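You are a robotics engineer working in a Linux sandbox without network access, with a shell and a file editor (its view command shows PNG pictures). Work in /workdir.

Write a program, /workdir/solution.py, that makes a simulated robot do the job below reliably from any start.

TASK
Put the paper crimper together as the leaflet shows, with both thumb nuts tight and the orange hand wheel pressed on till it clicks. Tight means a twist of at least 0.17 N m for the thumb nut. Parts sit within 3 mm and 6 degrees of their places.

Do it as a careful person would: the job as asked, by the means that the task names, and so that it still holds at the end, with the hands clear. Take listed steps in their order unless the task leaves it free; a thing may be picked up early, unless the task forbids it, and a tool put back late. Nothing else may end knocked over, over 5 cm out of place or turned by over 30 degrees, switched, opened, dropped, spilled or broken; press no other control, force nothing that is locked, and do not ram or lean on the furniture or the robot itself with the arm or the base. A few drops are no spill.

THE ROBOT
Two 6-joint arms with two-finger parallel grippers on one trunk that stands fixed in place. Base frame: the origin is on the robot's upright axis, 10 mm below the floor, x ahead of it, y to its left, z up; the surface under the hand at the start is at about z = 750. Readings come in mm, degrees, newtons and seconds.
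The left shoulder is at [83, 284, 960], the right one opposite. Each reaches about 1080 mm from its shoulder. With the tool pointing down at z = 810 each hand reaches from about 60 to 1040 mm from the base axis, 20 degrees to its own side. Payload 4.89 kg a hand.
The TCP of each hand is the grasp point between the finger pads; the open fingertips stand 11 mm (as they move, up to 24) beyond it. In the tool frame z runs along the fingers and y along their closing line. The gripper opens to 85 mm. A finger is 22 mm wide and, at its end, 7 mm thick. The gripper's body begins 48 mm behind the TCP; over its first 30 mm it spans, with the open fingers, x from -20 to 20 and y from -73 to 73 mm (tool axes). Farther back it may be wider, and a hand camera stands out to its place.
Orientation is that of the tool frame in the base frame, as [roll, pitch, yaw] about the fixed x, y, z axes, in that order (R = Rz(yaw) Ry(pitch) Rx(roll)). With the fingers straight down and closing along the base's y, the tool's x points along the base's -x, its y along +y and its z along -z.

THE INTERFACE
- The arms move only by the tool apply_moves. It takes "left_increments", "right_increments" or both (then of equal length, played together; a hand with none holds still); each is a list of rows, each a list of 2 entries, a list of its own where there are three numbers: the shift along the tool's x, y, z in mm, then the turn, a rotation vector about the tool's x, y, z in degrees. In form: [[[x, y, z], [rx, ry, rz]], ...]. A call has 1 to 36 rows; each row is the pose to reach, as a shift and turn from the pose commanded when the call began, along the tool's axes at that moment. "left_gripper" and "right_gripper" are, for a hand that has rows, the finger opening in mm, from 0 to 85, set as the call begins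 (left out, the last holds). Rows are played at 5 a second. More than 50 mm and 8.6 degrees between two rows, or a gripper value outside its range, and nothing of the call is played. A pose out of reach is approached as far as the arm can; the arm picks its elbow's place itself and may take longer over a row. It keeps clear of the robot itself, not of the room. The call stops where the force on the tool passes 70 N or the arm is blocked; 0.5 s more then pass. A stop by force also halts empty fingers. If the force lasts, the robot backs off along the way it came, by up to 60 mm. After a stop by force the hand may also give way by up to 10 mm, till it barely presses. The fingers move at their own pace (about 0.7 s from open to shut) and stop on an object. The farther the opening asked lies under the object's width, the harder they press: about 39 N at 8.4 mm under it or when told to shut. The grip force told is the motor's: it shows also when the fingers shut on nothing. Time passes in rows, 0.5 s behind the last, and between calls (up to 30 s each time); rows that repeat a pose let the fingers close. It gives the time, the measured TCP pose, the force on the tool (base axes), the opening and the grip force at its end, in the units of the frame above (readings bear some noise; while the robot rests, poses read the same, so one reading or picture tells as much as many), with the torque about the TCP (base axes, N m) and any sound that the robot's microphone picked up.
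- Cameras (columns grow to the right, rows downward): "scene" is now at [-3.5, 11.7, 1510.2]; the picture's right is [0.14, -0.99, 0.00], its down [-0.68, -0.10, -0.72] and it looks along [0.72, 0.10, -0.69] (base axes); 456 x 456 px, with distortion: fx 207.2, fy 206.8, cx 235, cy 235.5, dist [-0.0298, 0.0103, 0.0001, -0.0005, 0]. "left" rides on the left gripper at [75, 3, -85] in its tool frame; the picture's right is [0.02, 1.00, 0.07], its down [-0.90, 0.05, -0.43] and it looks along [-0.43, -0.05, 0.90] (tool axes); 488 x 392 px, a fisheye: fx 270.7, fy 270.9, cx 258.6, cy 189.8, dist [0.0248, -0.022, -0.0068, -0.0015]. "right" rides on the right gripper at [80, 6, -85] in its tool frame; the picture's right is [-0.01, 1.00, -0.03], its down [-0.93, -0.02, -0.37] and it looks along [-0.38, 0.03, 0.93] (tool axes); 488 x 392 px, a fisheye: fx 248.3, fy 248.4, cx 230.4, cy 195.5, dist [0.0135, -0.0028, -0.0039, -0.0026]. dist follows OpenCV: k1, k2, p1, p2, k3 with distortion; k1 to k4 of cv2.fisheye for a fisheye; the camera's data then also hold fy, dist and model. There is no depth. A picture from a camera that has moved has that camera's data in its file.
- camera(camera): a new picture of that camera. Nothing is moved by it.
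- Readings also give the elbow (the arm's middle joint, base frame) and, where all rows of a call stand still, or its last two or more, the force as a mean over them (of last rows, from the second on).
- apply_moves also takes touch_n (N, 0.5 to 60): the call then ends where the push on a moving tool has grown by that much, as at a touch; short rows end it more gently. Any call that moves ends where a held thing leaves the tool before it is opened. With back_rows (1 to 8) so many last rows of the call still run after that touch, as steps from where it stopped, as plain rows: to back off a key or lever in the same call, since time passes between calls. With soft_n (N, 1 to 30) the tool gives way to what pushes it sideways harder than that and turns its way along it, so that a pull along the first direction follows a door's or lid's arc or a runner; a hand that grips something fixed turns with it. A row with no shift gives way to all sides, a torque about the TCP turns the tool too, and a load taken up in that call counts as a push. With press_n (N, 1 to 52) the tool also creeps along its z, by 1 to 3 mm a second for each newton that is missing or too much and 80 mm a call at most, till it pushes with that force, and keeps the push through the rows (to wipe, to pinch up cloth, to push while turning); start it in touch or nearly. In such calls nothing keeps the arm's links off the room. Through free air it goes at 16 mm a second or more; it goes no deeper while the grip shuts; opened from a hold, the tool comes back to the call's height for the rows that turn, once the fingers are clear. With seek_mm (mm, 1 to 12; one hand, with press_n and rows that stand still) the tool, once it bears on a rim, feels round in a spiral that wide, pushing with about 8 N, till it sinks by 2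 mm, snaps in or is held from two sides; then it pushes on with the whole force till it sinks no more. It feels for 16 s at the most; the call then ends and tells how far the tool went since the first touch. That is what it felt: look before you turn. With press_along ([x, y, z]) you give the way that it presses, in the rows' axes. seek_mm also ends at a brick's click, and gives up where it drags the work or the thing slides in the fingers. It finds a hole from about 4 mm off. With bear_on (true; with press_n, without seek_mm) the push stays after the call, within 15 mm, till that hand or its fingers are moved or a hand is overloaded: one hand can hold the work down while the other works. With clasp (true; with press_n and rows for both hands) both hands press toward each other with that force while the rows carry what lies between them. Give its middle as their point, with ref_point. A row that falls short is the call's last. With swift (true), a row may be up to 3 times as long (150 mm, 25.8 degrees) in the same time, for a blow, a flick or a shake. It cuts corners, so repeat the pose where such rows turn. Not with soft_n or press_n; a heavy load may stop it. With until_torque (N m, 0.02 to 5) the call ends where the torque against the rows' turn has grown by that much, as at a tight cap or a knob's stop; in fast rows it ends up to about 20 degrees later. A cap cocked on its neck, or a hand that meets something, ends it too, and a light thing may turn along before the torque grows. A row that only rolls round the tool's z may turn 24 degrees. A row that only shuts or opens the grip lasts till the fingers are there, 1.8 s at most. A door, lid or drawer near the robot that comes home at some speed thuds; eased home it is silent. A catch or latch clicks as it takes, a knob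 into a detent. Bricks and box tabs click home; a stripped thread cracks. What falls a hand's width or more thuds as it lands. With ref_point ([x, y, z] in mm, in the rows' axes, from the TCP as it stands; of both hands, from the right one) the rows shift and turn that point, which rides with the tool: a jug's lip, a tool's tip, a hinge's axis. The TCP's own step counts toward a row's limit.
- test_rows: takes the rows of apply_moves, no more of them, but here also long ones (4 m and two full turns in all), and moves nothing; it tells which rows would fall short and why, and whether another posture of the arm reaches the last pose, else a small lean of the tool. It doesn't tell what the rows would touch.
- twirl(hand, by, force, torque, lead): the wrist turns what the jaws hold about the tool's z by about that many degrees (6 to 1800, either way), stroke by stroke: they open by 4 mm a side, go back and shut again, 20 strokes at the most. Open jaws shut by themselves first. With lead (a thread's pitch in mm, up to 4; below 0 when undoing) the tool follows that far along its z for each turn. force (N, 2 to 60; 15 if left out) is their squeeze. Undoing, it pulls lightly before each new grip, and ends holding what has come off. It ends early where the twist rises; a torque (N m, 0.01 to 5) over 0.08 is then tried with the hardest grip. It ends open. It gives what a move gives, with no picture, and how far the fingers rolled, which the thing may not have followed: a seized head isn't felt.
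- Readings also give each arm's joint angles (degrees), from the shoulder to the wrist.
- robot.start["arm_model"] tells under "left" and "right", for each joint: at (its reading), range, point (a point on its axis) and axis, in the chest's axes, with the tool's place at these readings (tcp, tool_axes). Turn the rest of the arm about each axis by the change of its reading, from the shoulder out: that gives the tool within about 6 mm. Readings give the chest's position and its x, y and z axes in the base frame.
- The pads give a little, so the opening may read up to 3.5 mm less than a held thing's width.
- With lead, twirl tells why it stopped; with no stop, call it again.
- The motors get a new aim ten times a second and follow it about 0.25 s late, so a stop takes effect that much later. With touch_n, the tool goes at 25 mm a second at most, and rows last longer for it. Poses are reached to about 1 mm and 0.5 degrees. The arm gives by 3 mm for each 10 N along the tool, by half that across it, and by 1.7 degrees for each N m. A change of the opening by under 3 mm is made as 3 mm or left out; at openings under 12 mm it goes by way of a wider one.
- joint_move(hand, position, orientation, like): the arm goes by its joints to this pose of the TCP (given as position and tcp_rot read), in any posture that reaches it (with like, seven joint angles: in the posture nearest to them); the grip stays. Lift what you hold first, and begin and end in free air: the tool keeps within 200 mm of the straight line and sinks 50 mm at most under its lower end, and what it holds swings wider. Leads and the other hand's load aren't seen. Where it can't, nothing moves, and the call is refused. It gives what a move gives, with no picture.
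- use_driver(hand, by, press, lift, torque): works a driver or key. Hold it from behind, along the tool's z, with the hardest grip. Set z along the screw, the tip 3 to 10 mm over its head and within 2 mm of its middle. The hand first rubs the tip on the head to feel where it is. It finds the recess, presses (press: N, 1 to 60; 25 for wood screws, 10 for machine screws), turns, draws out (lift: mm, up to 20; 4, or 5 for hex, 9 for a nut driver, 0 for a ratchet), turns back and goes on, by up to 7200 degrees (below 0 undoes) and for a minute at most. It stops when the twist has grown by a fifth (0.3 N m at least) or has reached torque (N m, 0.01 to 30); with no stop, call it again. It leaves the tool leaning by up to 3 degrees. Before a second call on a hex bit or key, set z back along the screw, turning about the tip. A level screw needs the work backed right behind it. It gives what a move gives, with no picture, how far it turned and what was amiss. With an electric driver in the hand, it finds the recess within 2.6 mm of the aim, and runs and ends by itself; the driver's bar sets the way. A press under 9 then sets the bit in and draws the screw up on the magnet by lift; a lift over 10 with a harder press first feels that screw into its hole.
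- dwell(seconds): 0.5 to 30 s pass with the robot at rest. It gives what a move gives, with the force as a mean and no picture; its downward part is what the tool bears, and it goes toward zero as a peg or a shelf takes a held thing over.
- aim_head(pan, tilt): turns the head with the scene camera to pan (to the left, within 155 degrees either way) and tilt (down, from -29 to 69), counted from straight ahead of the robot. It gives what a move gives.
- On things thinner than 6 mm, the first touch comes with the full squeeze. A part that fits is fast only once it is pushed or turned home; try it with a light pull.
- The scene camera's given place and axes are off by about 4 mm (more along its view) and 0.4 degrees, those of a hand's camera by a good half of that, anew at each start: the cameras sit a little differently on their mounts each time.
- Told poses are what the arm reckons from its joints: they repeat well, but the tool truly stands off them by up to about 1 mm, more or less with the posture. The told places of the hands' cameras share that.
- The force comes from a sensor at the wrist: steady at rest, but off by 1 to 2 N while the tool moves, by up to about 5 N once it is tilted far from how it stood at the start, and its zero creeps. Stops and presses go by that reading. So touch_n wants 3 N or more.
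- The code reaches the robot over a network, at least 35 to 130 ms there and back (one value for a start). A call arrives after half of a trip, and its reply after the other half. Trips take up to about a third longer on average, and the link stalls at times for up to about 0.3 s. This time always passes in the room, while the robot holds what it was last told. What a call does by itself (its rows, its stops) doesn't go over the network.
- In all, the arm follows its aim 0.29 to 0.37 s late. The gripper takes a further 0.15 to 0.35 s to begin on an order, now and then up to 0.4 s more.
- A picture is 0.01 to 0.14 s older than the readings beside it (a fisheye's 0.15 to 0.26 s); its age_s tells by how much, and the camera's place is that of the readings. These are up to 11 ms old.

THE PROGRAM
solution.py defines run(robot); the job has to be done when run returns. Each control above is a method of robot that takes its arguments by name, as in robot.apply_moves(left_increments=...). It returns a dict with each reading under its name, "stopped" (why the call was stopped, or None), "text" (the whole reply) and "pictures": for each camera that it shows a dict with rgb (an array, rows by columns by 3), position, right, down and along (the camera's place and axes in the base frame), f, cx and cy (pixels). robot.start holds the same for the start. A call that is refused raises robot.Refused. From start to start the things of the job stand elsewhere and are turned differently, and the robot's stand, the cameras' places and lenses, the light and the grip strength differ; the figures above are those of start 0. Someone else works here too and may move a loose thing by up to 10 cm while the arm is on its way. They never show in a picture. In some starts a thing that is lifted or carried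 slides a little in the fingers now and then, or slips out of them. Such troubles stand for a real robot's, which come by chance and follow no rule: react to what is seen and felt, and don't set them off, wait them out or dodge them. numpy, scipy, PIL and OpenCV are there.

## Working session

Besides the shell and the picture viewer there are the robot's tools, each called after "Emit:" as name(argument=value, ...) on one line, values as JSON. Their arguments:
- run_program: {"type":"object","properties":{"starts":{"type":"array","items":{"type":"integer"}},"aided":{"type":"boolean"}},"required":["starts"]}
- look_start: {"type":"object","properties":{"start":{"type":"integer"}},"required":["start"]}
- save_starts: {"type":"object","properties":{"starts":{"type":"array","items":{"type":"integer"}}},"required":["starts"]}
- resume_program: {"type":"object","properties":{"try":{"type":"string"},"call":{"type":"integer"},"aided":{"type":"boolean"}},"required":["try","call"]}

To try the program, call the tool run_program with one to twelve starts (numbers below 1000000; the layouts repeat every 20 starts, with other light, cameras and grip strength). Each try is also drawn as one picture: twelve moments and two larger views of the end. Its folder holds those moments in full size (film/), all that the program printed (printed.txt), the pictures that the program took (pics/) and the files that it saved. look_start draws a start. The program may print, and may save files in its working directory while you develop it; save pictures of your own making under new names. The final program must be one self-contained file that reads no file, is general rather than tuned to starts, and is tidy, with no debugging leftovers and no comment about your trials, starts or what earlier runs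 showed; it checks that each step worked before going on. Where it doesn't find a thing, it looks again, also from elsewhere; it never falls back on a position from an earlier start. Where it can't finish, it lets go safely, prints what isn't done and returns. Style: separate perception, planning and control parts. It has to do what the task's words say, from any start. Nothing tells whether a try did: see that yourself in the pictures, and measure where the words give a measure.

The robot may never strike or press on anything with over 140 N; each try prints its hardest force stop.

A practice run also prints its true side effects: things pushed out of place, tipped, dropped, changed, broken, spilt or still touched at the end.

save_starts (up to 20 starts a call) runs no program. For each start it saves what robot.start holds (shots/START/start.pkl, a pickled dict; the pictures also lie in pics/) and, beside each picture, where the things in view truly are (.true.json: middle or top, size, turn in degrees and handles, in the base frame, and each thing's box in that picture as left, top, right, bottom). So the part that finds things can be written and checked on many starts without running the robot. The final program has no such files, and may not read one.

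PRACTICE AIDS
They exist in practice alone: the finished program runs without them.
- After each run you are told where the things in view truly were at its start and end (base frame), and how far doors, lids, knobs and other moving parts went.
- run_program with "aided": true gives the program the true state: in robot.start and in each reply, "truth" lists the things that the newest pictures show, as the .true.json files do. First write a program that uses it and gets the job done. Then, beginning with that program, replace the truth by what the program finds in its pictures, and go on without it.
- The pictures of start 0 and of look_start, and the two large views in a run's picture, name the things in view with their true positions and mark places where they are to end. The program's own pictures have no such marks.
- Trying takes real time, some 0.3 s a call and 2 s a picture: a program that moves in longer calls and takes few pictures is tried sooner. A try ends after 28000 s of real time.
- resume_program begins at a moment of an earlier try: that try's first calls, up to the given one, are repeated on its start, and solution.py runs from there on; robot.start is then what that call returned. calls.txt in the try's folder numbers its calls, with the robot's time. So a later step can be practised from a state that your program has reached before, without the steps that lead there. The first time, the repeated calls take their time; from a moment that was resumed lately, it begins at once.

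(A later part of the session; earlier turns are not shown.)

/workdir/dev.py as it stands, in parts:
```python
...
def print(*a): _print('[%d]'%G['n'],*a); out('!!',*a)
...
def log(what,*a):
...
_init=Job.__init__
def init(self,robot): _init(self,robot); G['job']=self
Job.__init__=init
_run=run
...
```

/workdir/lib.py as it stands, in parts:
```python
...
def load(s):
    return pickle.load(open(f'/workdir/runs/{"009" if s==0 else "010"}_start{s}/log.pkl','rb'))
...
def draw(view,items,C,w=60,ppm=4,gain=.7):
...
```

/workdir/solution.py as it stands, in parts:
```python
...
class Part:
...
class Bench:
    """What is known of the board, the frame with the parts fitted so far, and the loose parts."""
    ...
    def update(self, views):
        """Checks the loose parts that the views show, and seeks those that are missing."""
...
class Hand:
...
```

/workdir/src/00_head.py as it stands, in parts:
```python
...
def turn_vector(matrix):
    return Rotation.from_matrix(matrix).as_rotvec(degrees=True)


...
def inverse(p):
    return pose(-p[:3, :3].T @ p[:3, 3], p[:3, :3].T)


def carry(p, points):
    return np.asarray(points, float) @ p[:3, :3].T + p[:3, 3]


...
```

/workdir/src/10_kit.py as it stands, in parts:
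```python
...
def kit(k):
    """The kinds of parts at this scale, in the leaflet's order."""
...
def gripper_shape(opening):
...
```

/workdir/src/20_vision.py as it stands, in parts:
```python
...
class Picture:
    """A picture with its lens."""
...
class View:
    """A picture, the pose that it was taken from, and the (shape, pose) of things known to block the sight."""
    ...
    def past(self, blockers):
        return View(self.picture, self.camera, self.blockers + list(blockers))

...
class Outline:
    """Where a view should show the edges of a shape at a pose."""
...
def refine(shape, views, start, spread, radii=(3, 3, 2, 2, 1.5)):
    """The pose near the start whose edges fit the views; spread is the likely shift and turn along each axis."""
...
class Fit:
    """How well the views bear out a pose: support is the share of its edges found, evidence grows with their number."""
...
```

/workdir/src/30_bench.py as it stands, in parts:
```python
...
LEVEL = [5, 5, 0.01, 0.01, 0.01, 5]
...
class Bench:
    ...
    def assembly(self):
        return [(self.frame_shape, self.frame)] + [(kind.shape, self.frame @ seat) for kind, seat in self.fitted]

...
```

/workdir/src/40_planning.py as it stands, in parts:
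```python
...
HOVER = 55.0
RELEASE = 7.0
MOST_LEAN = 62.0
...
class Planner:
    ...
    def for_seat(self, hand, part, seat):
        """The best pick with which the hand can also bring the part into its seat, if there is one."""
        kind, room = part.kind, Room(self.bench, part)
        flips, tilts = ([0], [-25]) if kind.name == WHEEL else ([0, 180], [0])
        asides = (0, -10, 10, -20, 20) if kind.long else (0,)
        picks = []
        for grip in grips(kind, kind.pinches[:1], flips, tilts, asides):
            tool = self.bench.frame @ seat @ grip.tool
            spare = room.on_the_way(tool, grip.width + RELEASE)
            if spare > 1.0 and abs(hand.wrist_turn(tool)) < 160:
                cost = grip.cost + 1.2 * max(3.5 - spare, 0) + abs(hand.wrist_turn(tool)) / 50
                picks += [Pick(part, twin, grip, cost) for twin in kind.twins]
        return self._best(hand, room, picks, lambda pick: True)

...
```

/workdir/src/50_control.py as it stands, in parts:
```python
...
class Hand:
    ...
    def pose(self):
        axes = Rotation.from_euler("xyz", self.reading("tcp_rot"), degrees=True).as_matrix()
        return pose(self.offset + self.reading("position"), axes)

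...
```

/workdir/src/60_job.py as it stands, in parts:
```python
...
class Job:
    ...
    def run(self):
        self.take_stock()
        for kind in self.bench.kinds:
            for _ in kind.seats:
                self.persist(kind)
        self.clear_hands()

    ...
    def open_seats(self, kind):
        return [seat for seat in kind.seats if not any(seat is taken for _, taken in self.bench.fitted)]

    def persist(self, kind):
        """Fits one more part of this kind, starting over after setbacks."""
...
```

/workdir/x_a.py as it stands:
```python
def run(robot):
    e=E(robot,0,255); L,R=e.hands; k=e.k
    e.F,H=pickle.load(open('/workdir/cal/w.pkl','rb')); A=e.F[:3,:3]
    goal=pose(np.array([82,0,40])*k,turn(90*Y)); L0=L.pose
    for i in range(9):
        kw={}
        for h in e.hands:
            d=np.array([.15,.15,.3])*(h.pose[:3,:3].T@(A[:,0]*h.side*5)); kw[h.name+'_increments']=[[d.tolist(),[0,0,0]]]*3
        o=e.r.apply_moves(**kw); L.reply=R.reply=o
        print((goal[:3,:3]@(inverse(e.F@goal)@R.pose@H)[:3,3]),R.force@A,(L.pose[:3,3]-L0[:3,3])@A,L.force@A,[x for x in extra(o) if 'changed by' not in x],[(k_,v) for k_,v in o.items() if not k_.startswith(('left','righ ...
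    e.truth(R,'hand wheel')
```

View /workdir/runs/019_start0/film.png

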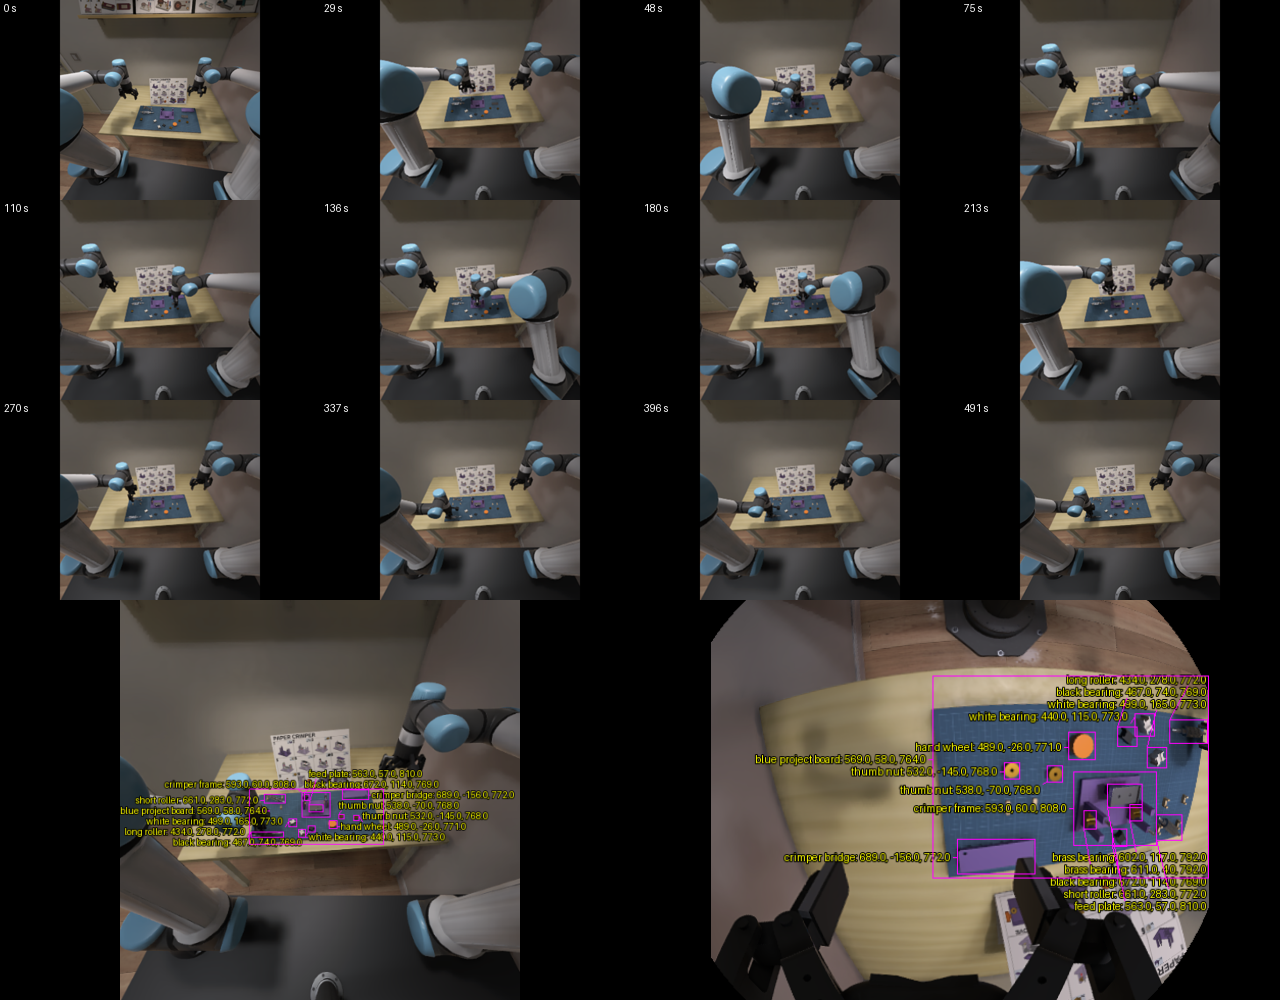

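```bash
cd /workdir && grep -n "grip(" x_a.py xl.py | head; cat lib.py; cat > mk.py <<'EOF'
#!/usr/bin/env python
"""mk.py [run call]: build solution.py; with run/call embed the job state for resume_program"""
import sys,glob,pickle,base64
src=''.join(open(f).read() for f in sorted(glob.glob('src/*.py')))+open('dev.py').read()
if len(sys.argv)>2:
    d=glob.glob('runs/%s*'%sys.argv[1])[0]
    st=pickle.load(open(d+'/log.pkl','rb'))['states']; n=int(sys.argv[2]); print(d,sorted(st))
    src+='\nG["resume"]=pickle.loads(__import__("base64").b64decode(%r)); G["n"]=%d\n'%(base64.b64encode(pickle.dumps(st[n])),n)
open('solution.py','w').write(src)
compile(src,'solution.py','exec')
EOF
sed -n 120,130p runs/019_start0/calls.txt | cut -c1-200; tail -2 runs/019_start0/calls.txt | cut -c1-200; ls -la runs/019_start0; du -sh runs; df -h . | tail -1
```

```text
xl.py:29:        h.grip(0); H=inverse(T)@inverse(P)@P; H[[0,2],3]=(inverse(h.pose)@P)[[0,2],3]
xl.py:51:        h.grip(h.opening+extra); h.go(moved(h.pose,Z*(e.F[2,3]+170-h.pose[2,3])),step=25)
import glob,pickle,time,sys
for f in sorted(glob.glob('/workdir/src/*.py')): exec(compile(open(f).read(),f,'exec'))
from cam import grid, Cam
np.set_printoptions(precision=2,suppress=True,linewidth=170)
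STARTS=[0,1,2,3,5,6,7,8,9,11,14,16,19]
def load(s):
    return pickle.load(open(f'/workdir/runs/{"009" if s==0 else "010"}_start{s}/log.pkl','rb'))
def rawview(v): return View(Picture(v['data']),told_camera(v['data']),[(gripper_shape(v['w']),v['tool'])])
def truthk(D): return [t for t in D['truth'] if 'board' in t['name']][0]['size'][0]/660
def getcal(s):
    c=pickle.load(open(f'/workdir/cal/{s}.pkl','rb')); cal=Calibration(c['frame'],c['scale']); cal.mounts,cal.offsets=c['mounts'],c['offsets']; return cal
def draw(view,items,C,w=60,ppm=4,gain=.7):
    z=unit(C-view.eye); x=-view.camera[:3,0]; x=unit(x-z*(x@z)); y=np.cross(z,x); d=np.linalg.norm(C-view.eye)
    w,h=(w,w) if np.isscalar(w) else w
    u,v=np.meshgrid((np.arange(int(w*ppm))-w*ppm/2)/ppm,(np.arange(int(h*ppm))-h*ppm/2)/ppm)
    im=sample(view.picture.rgb,view.project(C+u[...,None]*x+v[...,None]*y),cv2.INTER_CUBIC); im=(255*(im/255.)**gain).astype(np.uint8)
    for it,col in zip(items,[(255,0,0),(0,255,0),(255,255,0)]*9):
        q=Outline(view,*it).points-view.eye; q=q/(q@z)[:,None]*d
        for a,b in zip(q@x*ppm+w*ppm/2,q@y*ppm+h*ppm/2):
            a,b=int(round(a)),int(round(b))
            if 0<=a<im.shape[1] and 0<=b<im.shape[0]: im[b,a]=col
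    return im
def truthpose_err(part,T,k):
    c=carry(part.pose,(part.kind.shape.lo+part.kind.shape.hi)/2)
    t=min([t for t in T if t['name'] not in('leaflet','blue project board')],key=lambda t:np.linalg.norm(c-t['centre']))
    return t,np.linalg.norm(c-t['centre'])
120 229.1 s apply_moves
121 230.5 s apply_moves
122 231.6 s dwell
123 233.6 s apply_moves
124 235.5 s apply_moves
125 238.1 s apply_moves
126 238.1 s camera
127 242.4 s apply_moves
128 242.5 s camera
129 244.8 s apply_moves
130 244.9 s camera
262 489.7 s dwell
263 491.2 s apply_moves
total 29736
drwxr-xr-x  4 agent agent     4096 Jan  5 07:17 .
drwxr-xr-x 33 agent agent     4096 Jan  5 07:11 ..
-rw-r--r--  1 agent agent     5743 Jan  1  1970 calls.txt
-rw-r--r--  1 agent agent     4215 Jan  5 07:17 dev.txt
drwxr-xr-x  2 agent agent     4096 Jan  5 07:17 film
-rw-r--r--  1 agent agent  1006982 Jan  1  1970 film.png
-rw-r--r--  1 agent agent 29321717 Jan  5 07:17 log.pkl
drwxr-xr-x  2 agent agent     4096 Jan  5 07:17 pics
-rw-r--r--  1 agent agent      660 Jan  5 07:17 printed.txt
-rw-r--r--  1 agent agent    79852 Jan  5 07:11 solution.py
508M	runs
/dev/vda        252G  1.9G   80G   3% /
```

```bash
cd /workdir && python - <<'EOF'
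import re
s=open('dev.py').read()
s=s.replace('''def init(self,robot): _init(self,robot); G['job']=self
''','''def restore(self,st,link):
    self.link=link; self.hands=[]
    for d in st['hands']:
        h=Hand.__new__(Hand); h.__dict__.update(d); h.link=link; self.hands.append(h)
    self.left,self.right=self.hands
    b=self.bench=Bench(st['board'],st['frame'],st['scale']); K={k.name:k for k in b.kinds}
    b.loose=[Part(K[n],p) for n,p in st['loose']]; b.fitted=[(K[n],K[n].seats[i]) for n,i in st['fitted']]
    self.planner=Planner(b); self.load=None
    self.take_stock=lambda: None
def init(self,robot):
    G['job']=self
    if 'resume' in G:
        Hand.__init__=lambda *a: None
        _init(self,robot); restore(self,G['resume'],self.link)
    else: _init(self,robot)
''')
open('dev.py','w').write(s)
s=open('src/40_planning.py').read()
s=s.replace('RELEASE = 7.0','RELEASE = 5.5').replace('if spare > 1.0 and abs','if spare > 0.3 and abs')
open('src/40_planning.py','w').write(s)
s=open('src/60_job.py').read()
s=s.replace('''            for _ in kind.seats:
                self.persist(kind)''','''            for _ in self.open_seats(kind):
                self.persist(kind)''')
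open('src/60_job.py','w').write(s)
EOF
python mk.py 019 126
```

```text
runs/019_start0 [48, 73, 98, 126, 141, 156, 172, 187, 202, 217, 233, 248]
```

Emit:
resume_program(try="019_start0", call=126)

```text
start 0: the program crashed; ended at 1333 s after 580 calls; force stops 0; side effects: none; picture: runs/020_start0/film.png
truly, at the start (base frame, mm): brass bearing middle [504.0, 306.0, 768.0], turned 89.0 degrees; brass bearing middle [450.0, 8.0, 768.0], turned 163.0 degrees; white bearing middle [499.0, 165.0, 773.0], turned -143.0 degrees; white bearing middle [440.0, 115.0, 773.0], turned -56.0 degrees; black bearing middle [467.0, 74.0, 769.0], turned -26.0 degrees; black bearing middle [672.0, 114.0, 769.0], turned -48.0 degrees; long roller middle [595.0, 271.0, 776.0], turned 4.0 degrees; short roller middle [661.0, 283.0, 772.0], turned -25.0 degrees; crimper bridge middle [689.0, -156.0, 772.0], turned -84.0 degrees; feed plate middle [596.0, -120.0, 773.0], turned -89.0 degrees; hand wheel middle [489.0, -26.0, 771.0], turned -61.0 degrees; thumb nut middle [538.0, -70.0, 768.0], turned 70.0 degrees; thumb nut middle [532.0, -145.0, 768.0], turned -26.0 degrees; crimper frame middle [593.0, 60.0, 808.0], turned -86.0 degrees; blue project board middle [569.0, 58.0, 764.0], turned -86.0 degrees; leaflet middle [861.0, 76.0, 883.0], turned -81.0 degrees
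truly, at the end (base frame, mm): brass bearing middle [611.0, 4.0, 792.0], turned 94.0 degrees; white bearing middle [611.0, 4.0, 810.0], turned -86.0 degrees; black bearing middle [611.0, 4.0, 829.0], turned -86.0 degrees; long roller middle [607.0, 53.0, 799.0], turned 4.0 degrees; crimper bridge middle [607.0, 60.0, 841.0], turned -87.0 degrees; feed plate middle [563.0, 57.0, 810.0], turned -86.0 degrees; hand wheel middle [489.0, -26.0, 771.0], turned -61.0 degrees; thumb nut middle [538.0, -70.0, 768.0], turned 70.0 degrees; thumb nut middle [532.0, -145.0, 768.0], turned -26.0 degrees; leaflet middle [861.0, 76.0, 883.0], turned -81.0 degrees; crimper frame middle [593.0, 60.0, 808.0], turned -86.0 degrees; blue project board middle [569.0, 58.0, 764.0], turned -86.0 degrees
[362] bridge: it is not seen in its seat; trying again
[405] bridge: no bridge is to be seen; trying again
[448] bridge: no bridge is to be seen; trying again
[491] bridge: no bridge is to be seen; trying again
[534] bridge: no bridge is to be seen; trying again
[577] bridge: no bridge is to be seen; trying again
[620] bridge: no bridge is to be seen; trying again
[663] bridge: no bridge is to be seen; trying again
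[706] bridge: no bridge is to be seen; trying again
Traceback (most recent call last):
  File "solution.py", line 1673, in run
    try: _run(robot)
         ~~~~^^^^^^^
  File "solution.py", line 1608, in run
    Job(robot).run()
    ~~~~~~~~~~~~~~^^
  File "solution.py", line 1273, in run
    self.persist(kind)
    ~~~~~~~~~~~~^^^^^^
  File "solution.py", line 1393, in persist
    raise Setback(f"the {kind.name} could not be fitted")
<run_path>.Setback: the bridge could not be fitted
```

```bash
cd /workdir && cut -c1-200 runs/020_start0/dev.txt | grep -v "frame \[" | head -70
```

```text
[126] ATTEMPT long roller t 238.1 cpu 0
[130]   seek short roller [661.2 283.2 773. ] 0 sup 0.68 tilt 1
[135] TAKE long roller left [595.  278.8 777.8] lean 1 hold [ 0.   0.  16.9] open 36 w 21.6/21.9 err [ 0.3 -0.2 -0.5] 
[138]   held long roller [ 0.   0.3 -0. ] [ 0.  -0.   0.2] sup 0.75 w 21.6
[140]   held long roller [-0.5  0.   0. ] [-0.   0.1 -0. ] sup 0.77 w 21.6
[145]   insert long roller (0, 0) short 1.5 [0.4 0.1 3.4]
[151]   seated long roller sup 0.77 d 0.4 a 0.4
[151] ATTEMPT white bearing t 277.3 cpu 3
[160] TAKE white bearing left [498.9 165.4 772.5] lean 0 hold [ 0.   0.  21.1] open 32 w 18.0/18.0 err [-0.3  1.   0.3] 
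[163]   held white bearing [-1.1  0.2 -0. ] [ 0.   0.1 -0.1] sup 0.84 w 18.0
[165]   held white bearing [ 0.2 -0.1  0. ] [ 0.   0.1 -0.1] sup 0.84 w 18.0
[170]   insert white bearing (0, 0) short -0.0 [0.3 0.4 3.8]
[176]   seated white bearing sup 0.83 d 0.3 a 1.1
[176] ATTEMPT white bearing t 317.5 cpu 4
[185] TAKE white bearing left [439.9 115.  772.5] lean 0 hold [ 0.   0.  21.1] open 32 w 18.0/18.0 err [ 0.3 -0.3  0.1] 
[188]   held white bearing [-0.5 -0.2  0. ] [-0.  -0.   0.1] sup 0.83 w 18.0
[190]   held white bearing [0.2 0.4 0. ] [ 0. -0.  0.] sup 0.84 w 18.0
[195]   insert white bearing (0, 0) short 0.0 [-0.6  0.6  4.8]
[201]   seated white bearing sup 0.74 d 0.3 a 0.2
[201] ATTEMPT short roller t 359.3 cpu 5
[210] TAKE short roller left [661.1 283.2 772.1] lean 0 hold [ 0.   0.  16.9] open 36 w 21.6/21.9 err [ 0.6 -0.5  0.2] 
[213]   held short roller [-0.2 -0.3  0. ] [ 0.   0.1 -0.1] sup 0.74 w 21.6
[215]   held short roller [-0.5  0.1  0. ] [0. 0. 0.] sup 0.72 w 21.6
[222]   insert short roller (0, 0) short 3.9 [ 1.1 -0.6  2.8]
[230]   insert short roller (1, 0) short 3.5 [-2.5  0.1  2.9]
[238]   insert short roller (-1, 0) short 3.6 [ 0.7 -0.4  3.4]
[246]   insert short roller (0, 1) short 3.7 [ 0.5 -0.5  3. ]
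[252]   insert short roller (0, -1) short -0.3 [ 1.  -0.8  3.3]
[258]   seated short roller sup 0.76 d 0.4 a 0.9
[258] ATTEMPT black bearing t 445.4 cpu 7
[262]   check thumb nut [538.3 -70.1 767.8] sup 0.95 0.96 [-0.3  1.5  1.4] [ 1.  1. -0.]
[267] TAKE black bearing left [466.9  74.  768.7] lean 0 hold [ 0.   0.  25.6] open 32 w 18.0/18.0 err [0.3 0.3 0.2] 
[270]   held black bearing [-0.8  0.4  0. ] [0. 0. 0.] sup 0.75 w 18.0
[272]   held black bearing [ 0.4 -0.1  0. ] [ 0.   0.  -0.1] sup 0.72 w 18.0
[277]   insert black bearing (0, 0) short 0.0 [0.  0.1 5.5]
[283]   seated black bearing sup 0.81 d 0.6 a 0.9
[283] ATTEMPT black bearing t 487.1 cpu 8
[292] TAKE black bearing left [671.9 114.3 768.7] lean 0 hold [ 0.   0.  25.6] open 32 w 18.0/18.0 err [ 0.3 -0.3 -0.3] 
[295]   held black bearing [-0.5  0.3  0. ] [ 0.  0. -0.] sup 0.75 w 18.0
[297]   held black bearing [-0.2 -0.4  0. ] [-0. -0. -0.] sup 0.67 w 18.0
[302]   insert black bearing (0, 0) short -0.1 [0.2 0.4 4.9]
[308]   seated black bearing sup 0.79 d 0.2 a 0.2
[308] ATTEMPT bridge t 525.7 cpu 8
[318] TAKE bridge right [ 688.9 -156.5  772.3] lean 0 hold [ 0.   0.  13.7] open 63 w 49.1/49.2 err [-0.1  0.  -0.2] 
[321]   held bridge [-0.3  0.3  0.1] [-0.   0.1  0.3] sup 0.74 w 49.1
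[323]   held bridge [-0.4  0.2  0. ] [-0.  -0.1  0. ] sup 0.77 w 49.1
[330]   insert bridge (0, 0) short 18.1 [ 1.5 -1.2  4.1]
[338]   insert bridge (1, 0) short 18.6 [-0.5 -0.8  2.9]
[346]   insert bridge (-1, 0) short 18.3 [ 0.5 -0.6  2.7]
[354]   insert bridge (0, 1) short 0.8 [ 0.3 -0.5  3.6]
[362] !! bridge: it is not seen in its seat; trying again
[362] ATTEMPT bridge t 611.2 cpu 12
[405] !! bridge: no bridge is to be seen; trying again
[405] ATTEMPT bridge t 700.3 cpu 18
[448] !! bridge: no bridge is to be seen; trying again
[448] ATTEMPT bridge t 791.0 cpu 23
[491] !! bridge: no bridge is to be seen; trying again
[491] ATTEMPT bridge t 881.8 cpu 28
[534] !! bridge: no bridge is to be seen; trying again
[534] ATTEMPT bridge t 972.5 cpu 33
[577] !! bridge: no bridge is to be seen; trying again
[577] ATTEMPT bridge t 1062.6 cpu 39
[620] !! bridge: no bridge is to be seen; trying again
[620] ATTEMPT bridge t 1152.3 cpu 44
[663] !! bridge: no bridge is to be seen; trying again
[663] ATTEMPT bridge t 1242.7 cpu 49
[706] !! bridge: no bridge is to be seen; trying again
```

```bash
cd /workdir && cut -c1-200 runs/020_start0/dev.txt | awk -F'[][]' '($2>=201 && $2<=258) || ($2>=308 && $2<=405)'
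```

```text
[201]   frame [-0.3 -0.5] -0.4 sup 0.73
[201]   seated white bearing sup 0.74 d 0.3 a 0.2
[201] ATTEMPT short roller t 359.3 cpu 5
[210] TAKE short roller left [661.1 283.2 772.1] lean 0 hold [ 0.   0.  16.9] open 36 w 21.6/21.9 err [ 0.6 -0.5  0.2] 
[213]   held short roller [-0.2 -0.3  0. ] [ 0.   0.1 -0.1] sup 0.74 w 21.6
[213]   frame [0.3 1.1] 0.5 sup 0.76
[215]   held short roller [-0.5  0.1  0. ] [0. 0. 0.] sup 0.72 w 21.6
[215]   frame [0.1 0.1] 0.0 sup 0.69
[222]   insert short roller (0, 0) short 3.9 [ 1.1 -0.6  2.8]
[230]   insert short roller (1, 0) short 3.5 [-2.5  0.1  2.9]
[238]   insert short roller (-1, 0) short 3.6 [ 0.7 -0.4  3.4]
[246]   insert short roller (0, 1) short 3.7 [ 0.5 -0.5  3. ]
[252]   insert short roller (0, -1) short -0.3 [ 1.  -0.8  3.3]
[258]   frame [ 0.1 -0.7] -0.6 sup 0.78
[258]   seated short roller sup 0.76 d 0.4 a 0.9
[258] ATTEMPT black bearing t 445.4 cpu 7
[308]   frame [ 0.2 -0. ] -0.3 sup 0.76
[308]   seated black bearing sup 0.79 d 0.2 a 0.2
[308] ATTEMPT bridge t 525.7 cpu 8
[318] TAKE bridge right [ 688.9 -156.5  772.3] lean 0 hold [ 0.   0.  13.7] open 63 w 49.1/49.2 err [-0.1  0.  -0.2] 
[321]   held bridge [-0.3  0.3  0.1] [-0.   0.1  0.3] sup 0.74 w 49.1
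[321]   frame [1.  0.8] -0.8 sup 0.82
[323]   held bridge [-0.4  0.2  0. ] [-0.  -0.1  0. ] sup 0.77 w 49.1
[323]   frame [-0.1  0.2] -0.3 sup 0.78
[330]   insert bridge (0, 0) short 18.1 [ 1.5 -1.2  4.1]
[338]   insert bridge (1, 0) short 18.6 [-0.5 -0.8  2.9]
[346]   insert bridge (-1, 0) short 18.3 [ 0.5 -0.6  2.7]
[354]   insert bridge (0, 1) short 0.8 [ 0.3 -0.5  3.6]
[360]   frame [ 0.4 -1.8] 0.4 sup 0.44
[362]   frame [ 0.6 -1.6] 0.3 sup 0.44
[362] !! bridge: it is not seen in its seat; trying again
[362] ATTEMPT bridge t 611.2 cpu 12
[372]   frame [-0.2 -1.2] 0.9 sup 0.58
[383]   frame [ 0.2 -0.2] 0.0 sup 0.66
[394]   frame [ 0.2 -0. ] 0.0 sup 0.62
[405]   frame [-0.1  0.3] -0.1 sup 0.66
[405] !! bridge: no bridge is to be seen; trying again
[405] ATTEMPT bridge t 700.3 cpu 18
```

```bash
cd /workdir && cat >> lib.py <<'EOF'
def log(*a): pass
def loadrun(r):
    d=glob.glob('/workdir/runs/%s*'%r)[0]; return pickle.load(open(d+'/log.pkl','rb'))
def mkview(v,withload=True):
    p=Picture.__new__(Picture); p.__dict__.update(v['pic'])
    view=View(p,v['camera'],[(gripper_shape(v['w']),v['tool'])])
    ld=v['state']['load']
    if ld and withload:
        K={k.name:k for k in kit(v['state']['scale'])}; view=view.past([(K[ld[1]].shape,v['tool']@ld[2])])
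    return view
def mkbench(st):
    b=Bench(st['board'],st['frame'],st['scale']); K=b.K={k.name:k for k in b.kinds}
    b.loose=[Part(K[n],p) for n,p in st['loose']]; b.fitted=[(K[n],K[n].seats[i]) for n,i in st['fitted']]
    return b
EOF
cat > t40.py <<'EOF'
from lib import *
for r in sys.argv[1:]:
  D=loadrun(r); F0=None
  for v in D['views']:
    if v['n']<=48 or v['n']>365: continue
    b=mkbench(v['state']); view=mkview(v).past(b.assembly()[1:])
    if F0 is None: F0=loadrun('019')['states'][48]['frame']
    o=Outline(view,b.frame_shape,b.frame)
    if o.share<.2: continue
    f=Fit(b.frame_shape,[view],refine(b.frame_shape,[view],F0,LEVEL,(3,3,2,2,1.5,1.5)))
    print(v['n'],'LR'[v['arm']],'eye',carry(inverse(F0),view.eye).round(),'share %.2f'%o.share,carry(inverse(F0),f.pose[:3,3])[:2],'%.2f sup %.2f'%(turn_vector(f.pose[:3,:3]@F0[:3,:3].T)[2],f.support),v['state']['load'] and v['state']['load'][1])
EOF
python t40.py 020; python -c "
import pickle;D=pickle.load(open('runs/009_start0/log.pkl','rb'));print([t for t in D['truth'] if 'frame' in t['name']])"
```

```text
128 L eye [-263. -104.  249.] share 0.42 [0.51 0.84] 0.09 sup 0.77 None
138 L eye [-76.   2. 249.] share 0.51 [0.28 0.55] 0.30 sup 0.82 long roller
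140 L eye [-75.   1. 162.] share 0.54 [0.32 0.56] 0.34 sup 0.60 long roller
151 L eye [-34. -41. 261.] share 0.77 [-0.09 -0.23] -0.09 sup 0.81 None
153 L eye [-210.  -31.  251.] share 0.54 [ 0.33 -0.15] 0.06 sup 0.85 None
163 L eye [-58. -75. 249.] share 0.75 [0.43 0.36] -0.24 sup 0.84 white bearing
165 L eye [-58. -76. 209.] share 0.68 [0.36 0.57] -0.23 sup 0.81 white bearing
176 L eye [-74. -40. 261.] share 0.71 [ 0.21 -0.03] -0.11 sup 0.80 None
178 L eye [-142. -256.  251.] share 0.69 [0.55 0.14] 0.12 sup 0.77 None
180 L eye [ -30. -230.  172.] share 0.36 [0.37 0.78] 0.30 sup 0.75 None
188 L eye [ 55. -76. 250.] share 0.74 [-0.14 -0.09] 0.37 sup 0.77 white bearing
190 L eye [ 56. -76. 209.] share 0.69 [-0.58  0.35] 0.34 sup 0.73 white bearing
201 L eye [  4. -41. 261.] share 0.76 [-0.51 -0.42] -0.09 sup 0.73 None
213 L eye [-77.   1. 250.] share 0.47 [-0.2   0.65] 0.38 sup 0.76 short roller
215 L eye [-77.   2. 184.] share 0.47 [-0.1  0.9] 0.59 sup 0.63 short roller
258 L eye [-36. -40. 261.] share 0.67 [ 0.09 -0.01] -0.24 sup 0.78 None
260 L eye [-116. -209.  251.] share 0.29 [0.21 1.28] -0.01 sup 0.62 None
262 L eye [ -87. -101.  173.] share 0.43 [0.61 0.71] -0.06 sup 0.63 None
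270 L eye [-57. -76. 250.] share 0.68 [0.2  0.21] -0.21 sup 0.80 black bearing
272 L eye [-58. -76. 209.] share 0.57 [0.36 0.7 ] -0.29 sup 0.76 black bearing
283 L eye [-75. -41. 261.] share 0.63 [ 0.18 -0.3 ] -0.01 sup 0.81 None
285 L eye [-108.  -36.  250.] share 0.44 [ 0.53 -0.07] 0.10 sup 0.74 None
287 L eye [ -3.   9. 173.] share 0.38 [-0.08  0.08] -0.09 sup 0.73 None
295 L eye [ 55. -77. 250.] share 0.69 [-0.35  0.08] 0.35 sup 0.76 black bearing
297 L eye [ 55. -76. 210.] share 0.58 [-0.7   0.42] 0.32 sup 0.69 black bearing
308 L eye [  4. -41. 262.] share 0.69 [-0.25  0.18] -0.10 sup 0.75 None
311 R eye [275. -48. 252.] share 0.53 [-0.01  0.4 ] -0.21 sup 0.73 None
321 R eye [ 78.  -6. 254.] share 0.24 [0.72 0.99] -0.86 sup 0.82 bridge
323 R eye [ 80.  -6. 214.] share 0.22 [0.31 1.17] -1.24 sup 0.77 bridge
360 R eye [ 25. -31. 263.] share 0.61 [ 0.99 -0.51] -0.72 sup 0.45 None
362 R eye [-27. -29. 264.] share 0.61 [ 1.31 -0.43] -0.90 sup 0.44 None
364 R eye [ 77. -52. 258.] share 0.66 [0.12 1.04] -0.61 sup 0.47 None
[{'name': 'crimper frame', 'centre': [593.0, 60.0, 808.0], 'size': [142.0, 102.0, 94.0], 'yaw': -86.0, 'tilt': 0, 'foot_top_z': [761.0, 855.0]}]
```

```bash
cd /workdir && cat > t41.py <<'EOF'
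from lib import *
D=loadrun('020'); F0=loadrun('019')['states'][48]['frame']; ims=[]
for v in D['views']:
    if v['n'] in (215,297,321,360):
        b=mkbench(v['state']); view=mkview(v).past(b.assembly()[1:])
        ims.append(draw(view,[(b.frame_shape,F0)],carry(F0,(0,-10,40)),(190,160),4))
cv2.imwrite('o.png',np.vstack([np.hstack(ims[:2]),np.hstack(ims[2:])])[...,::-1])
EOF
python t41.py
```

```text
(no output)
```

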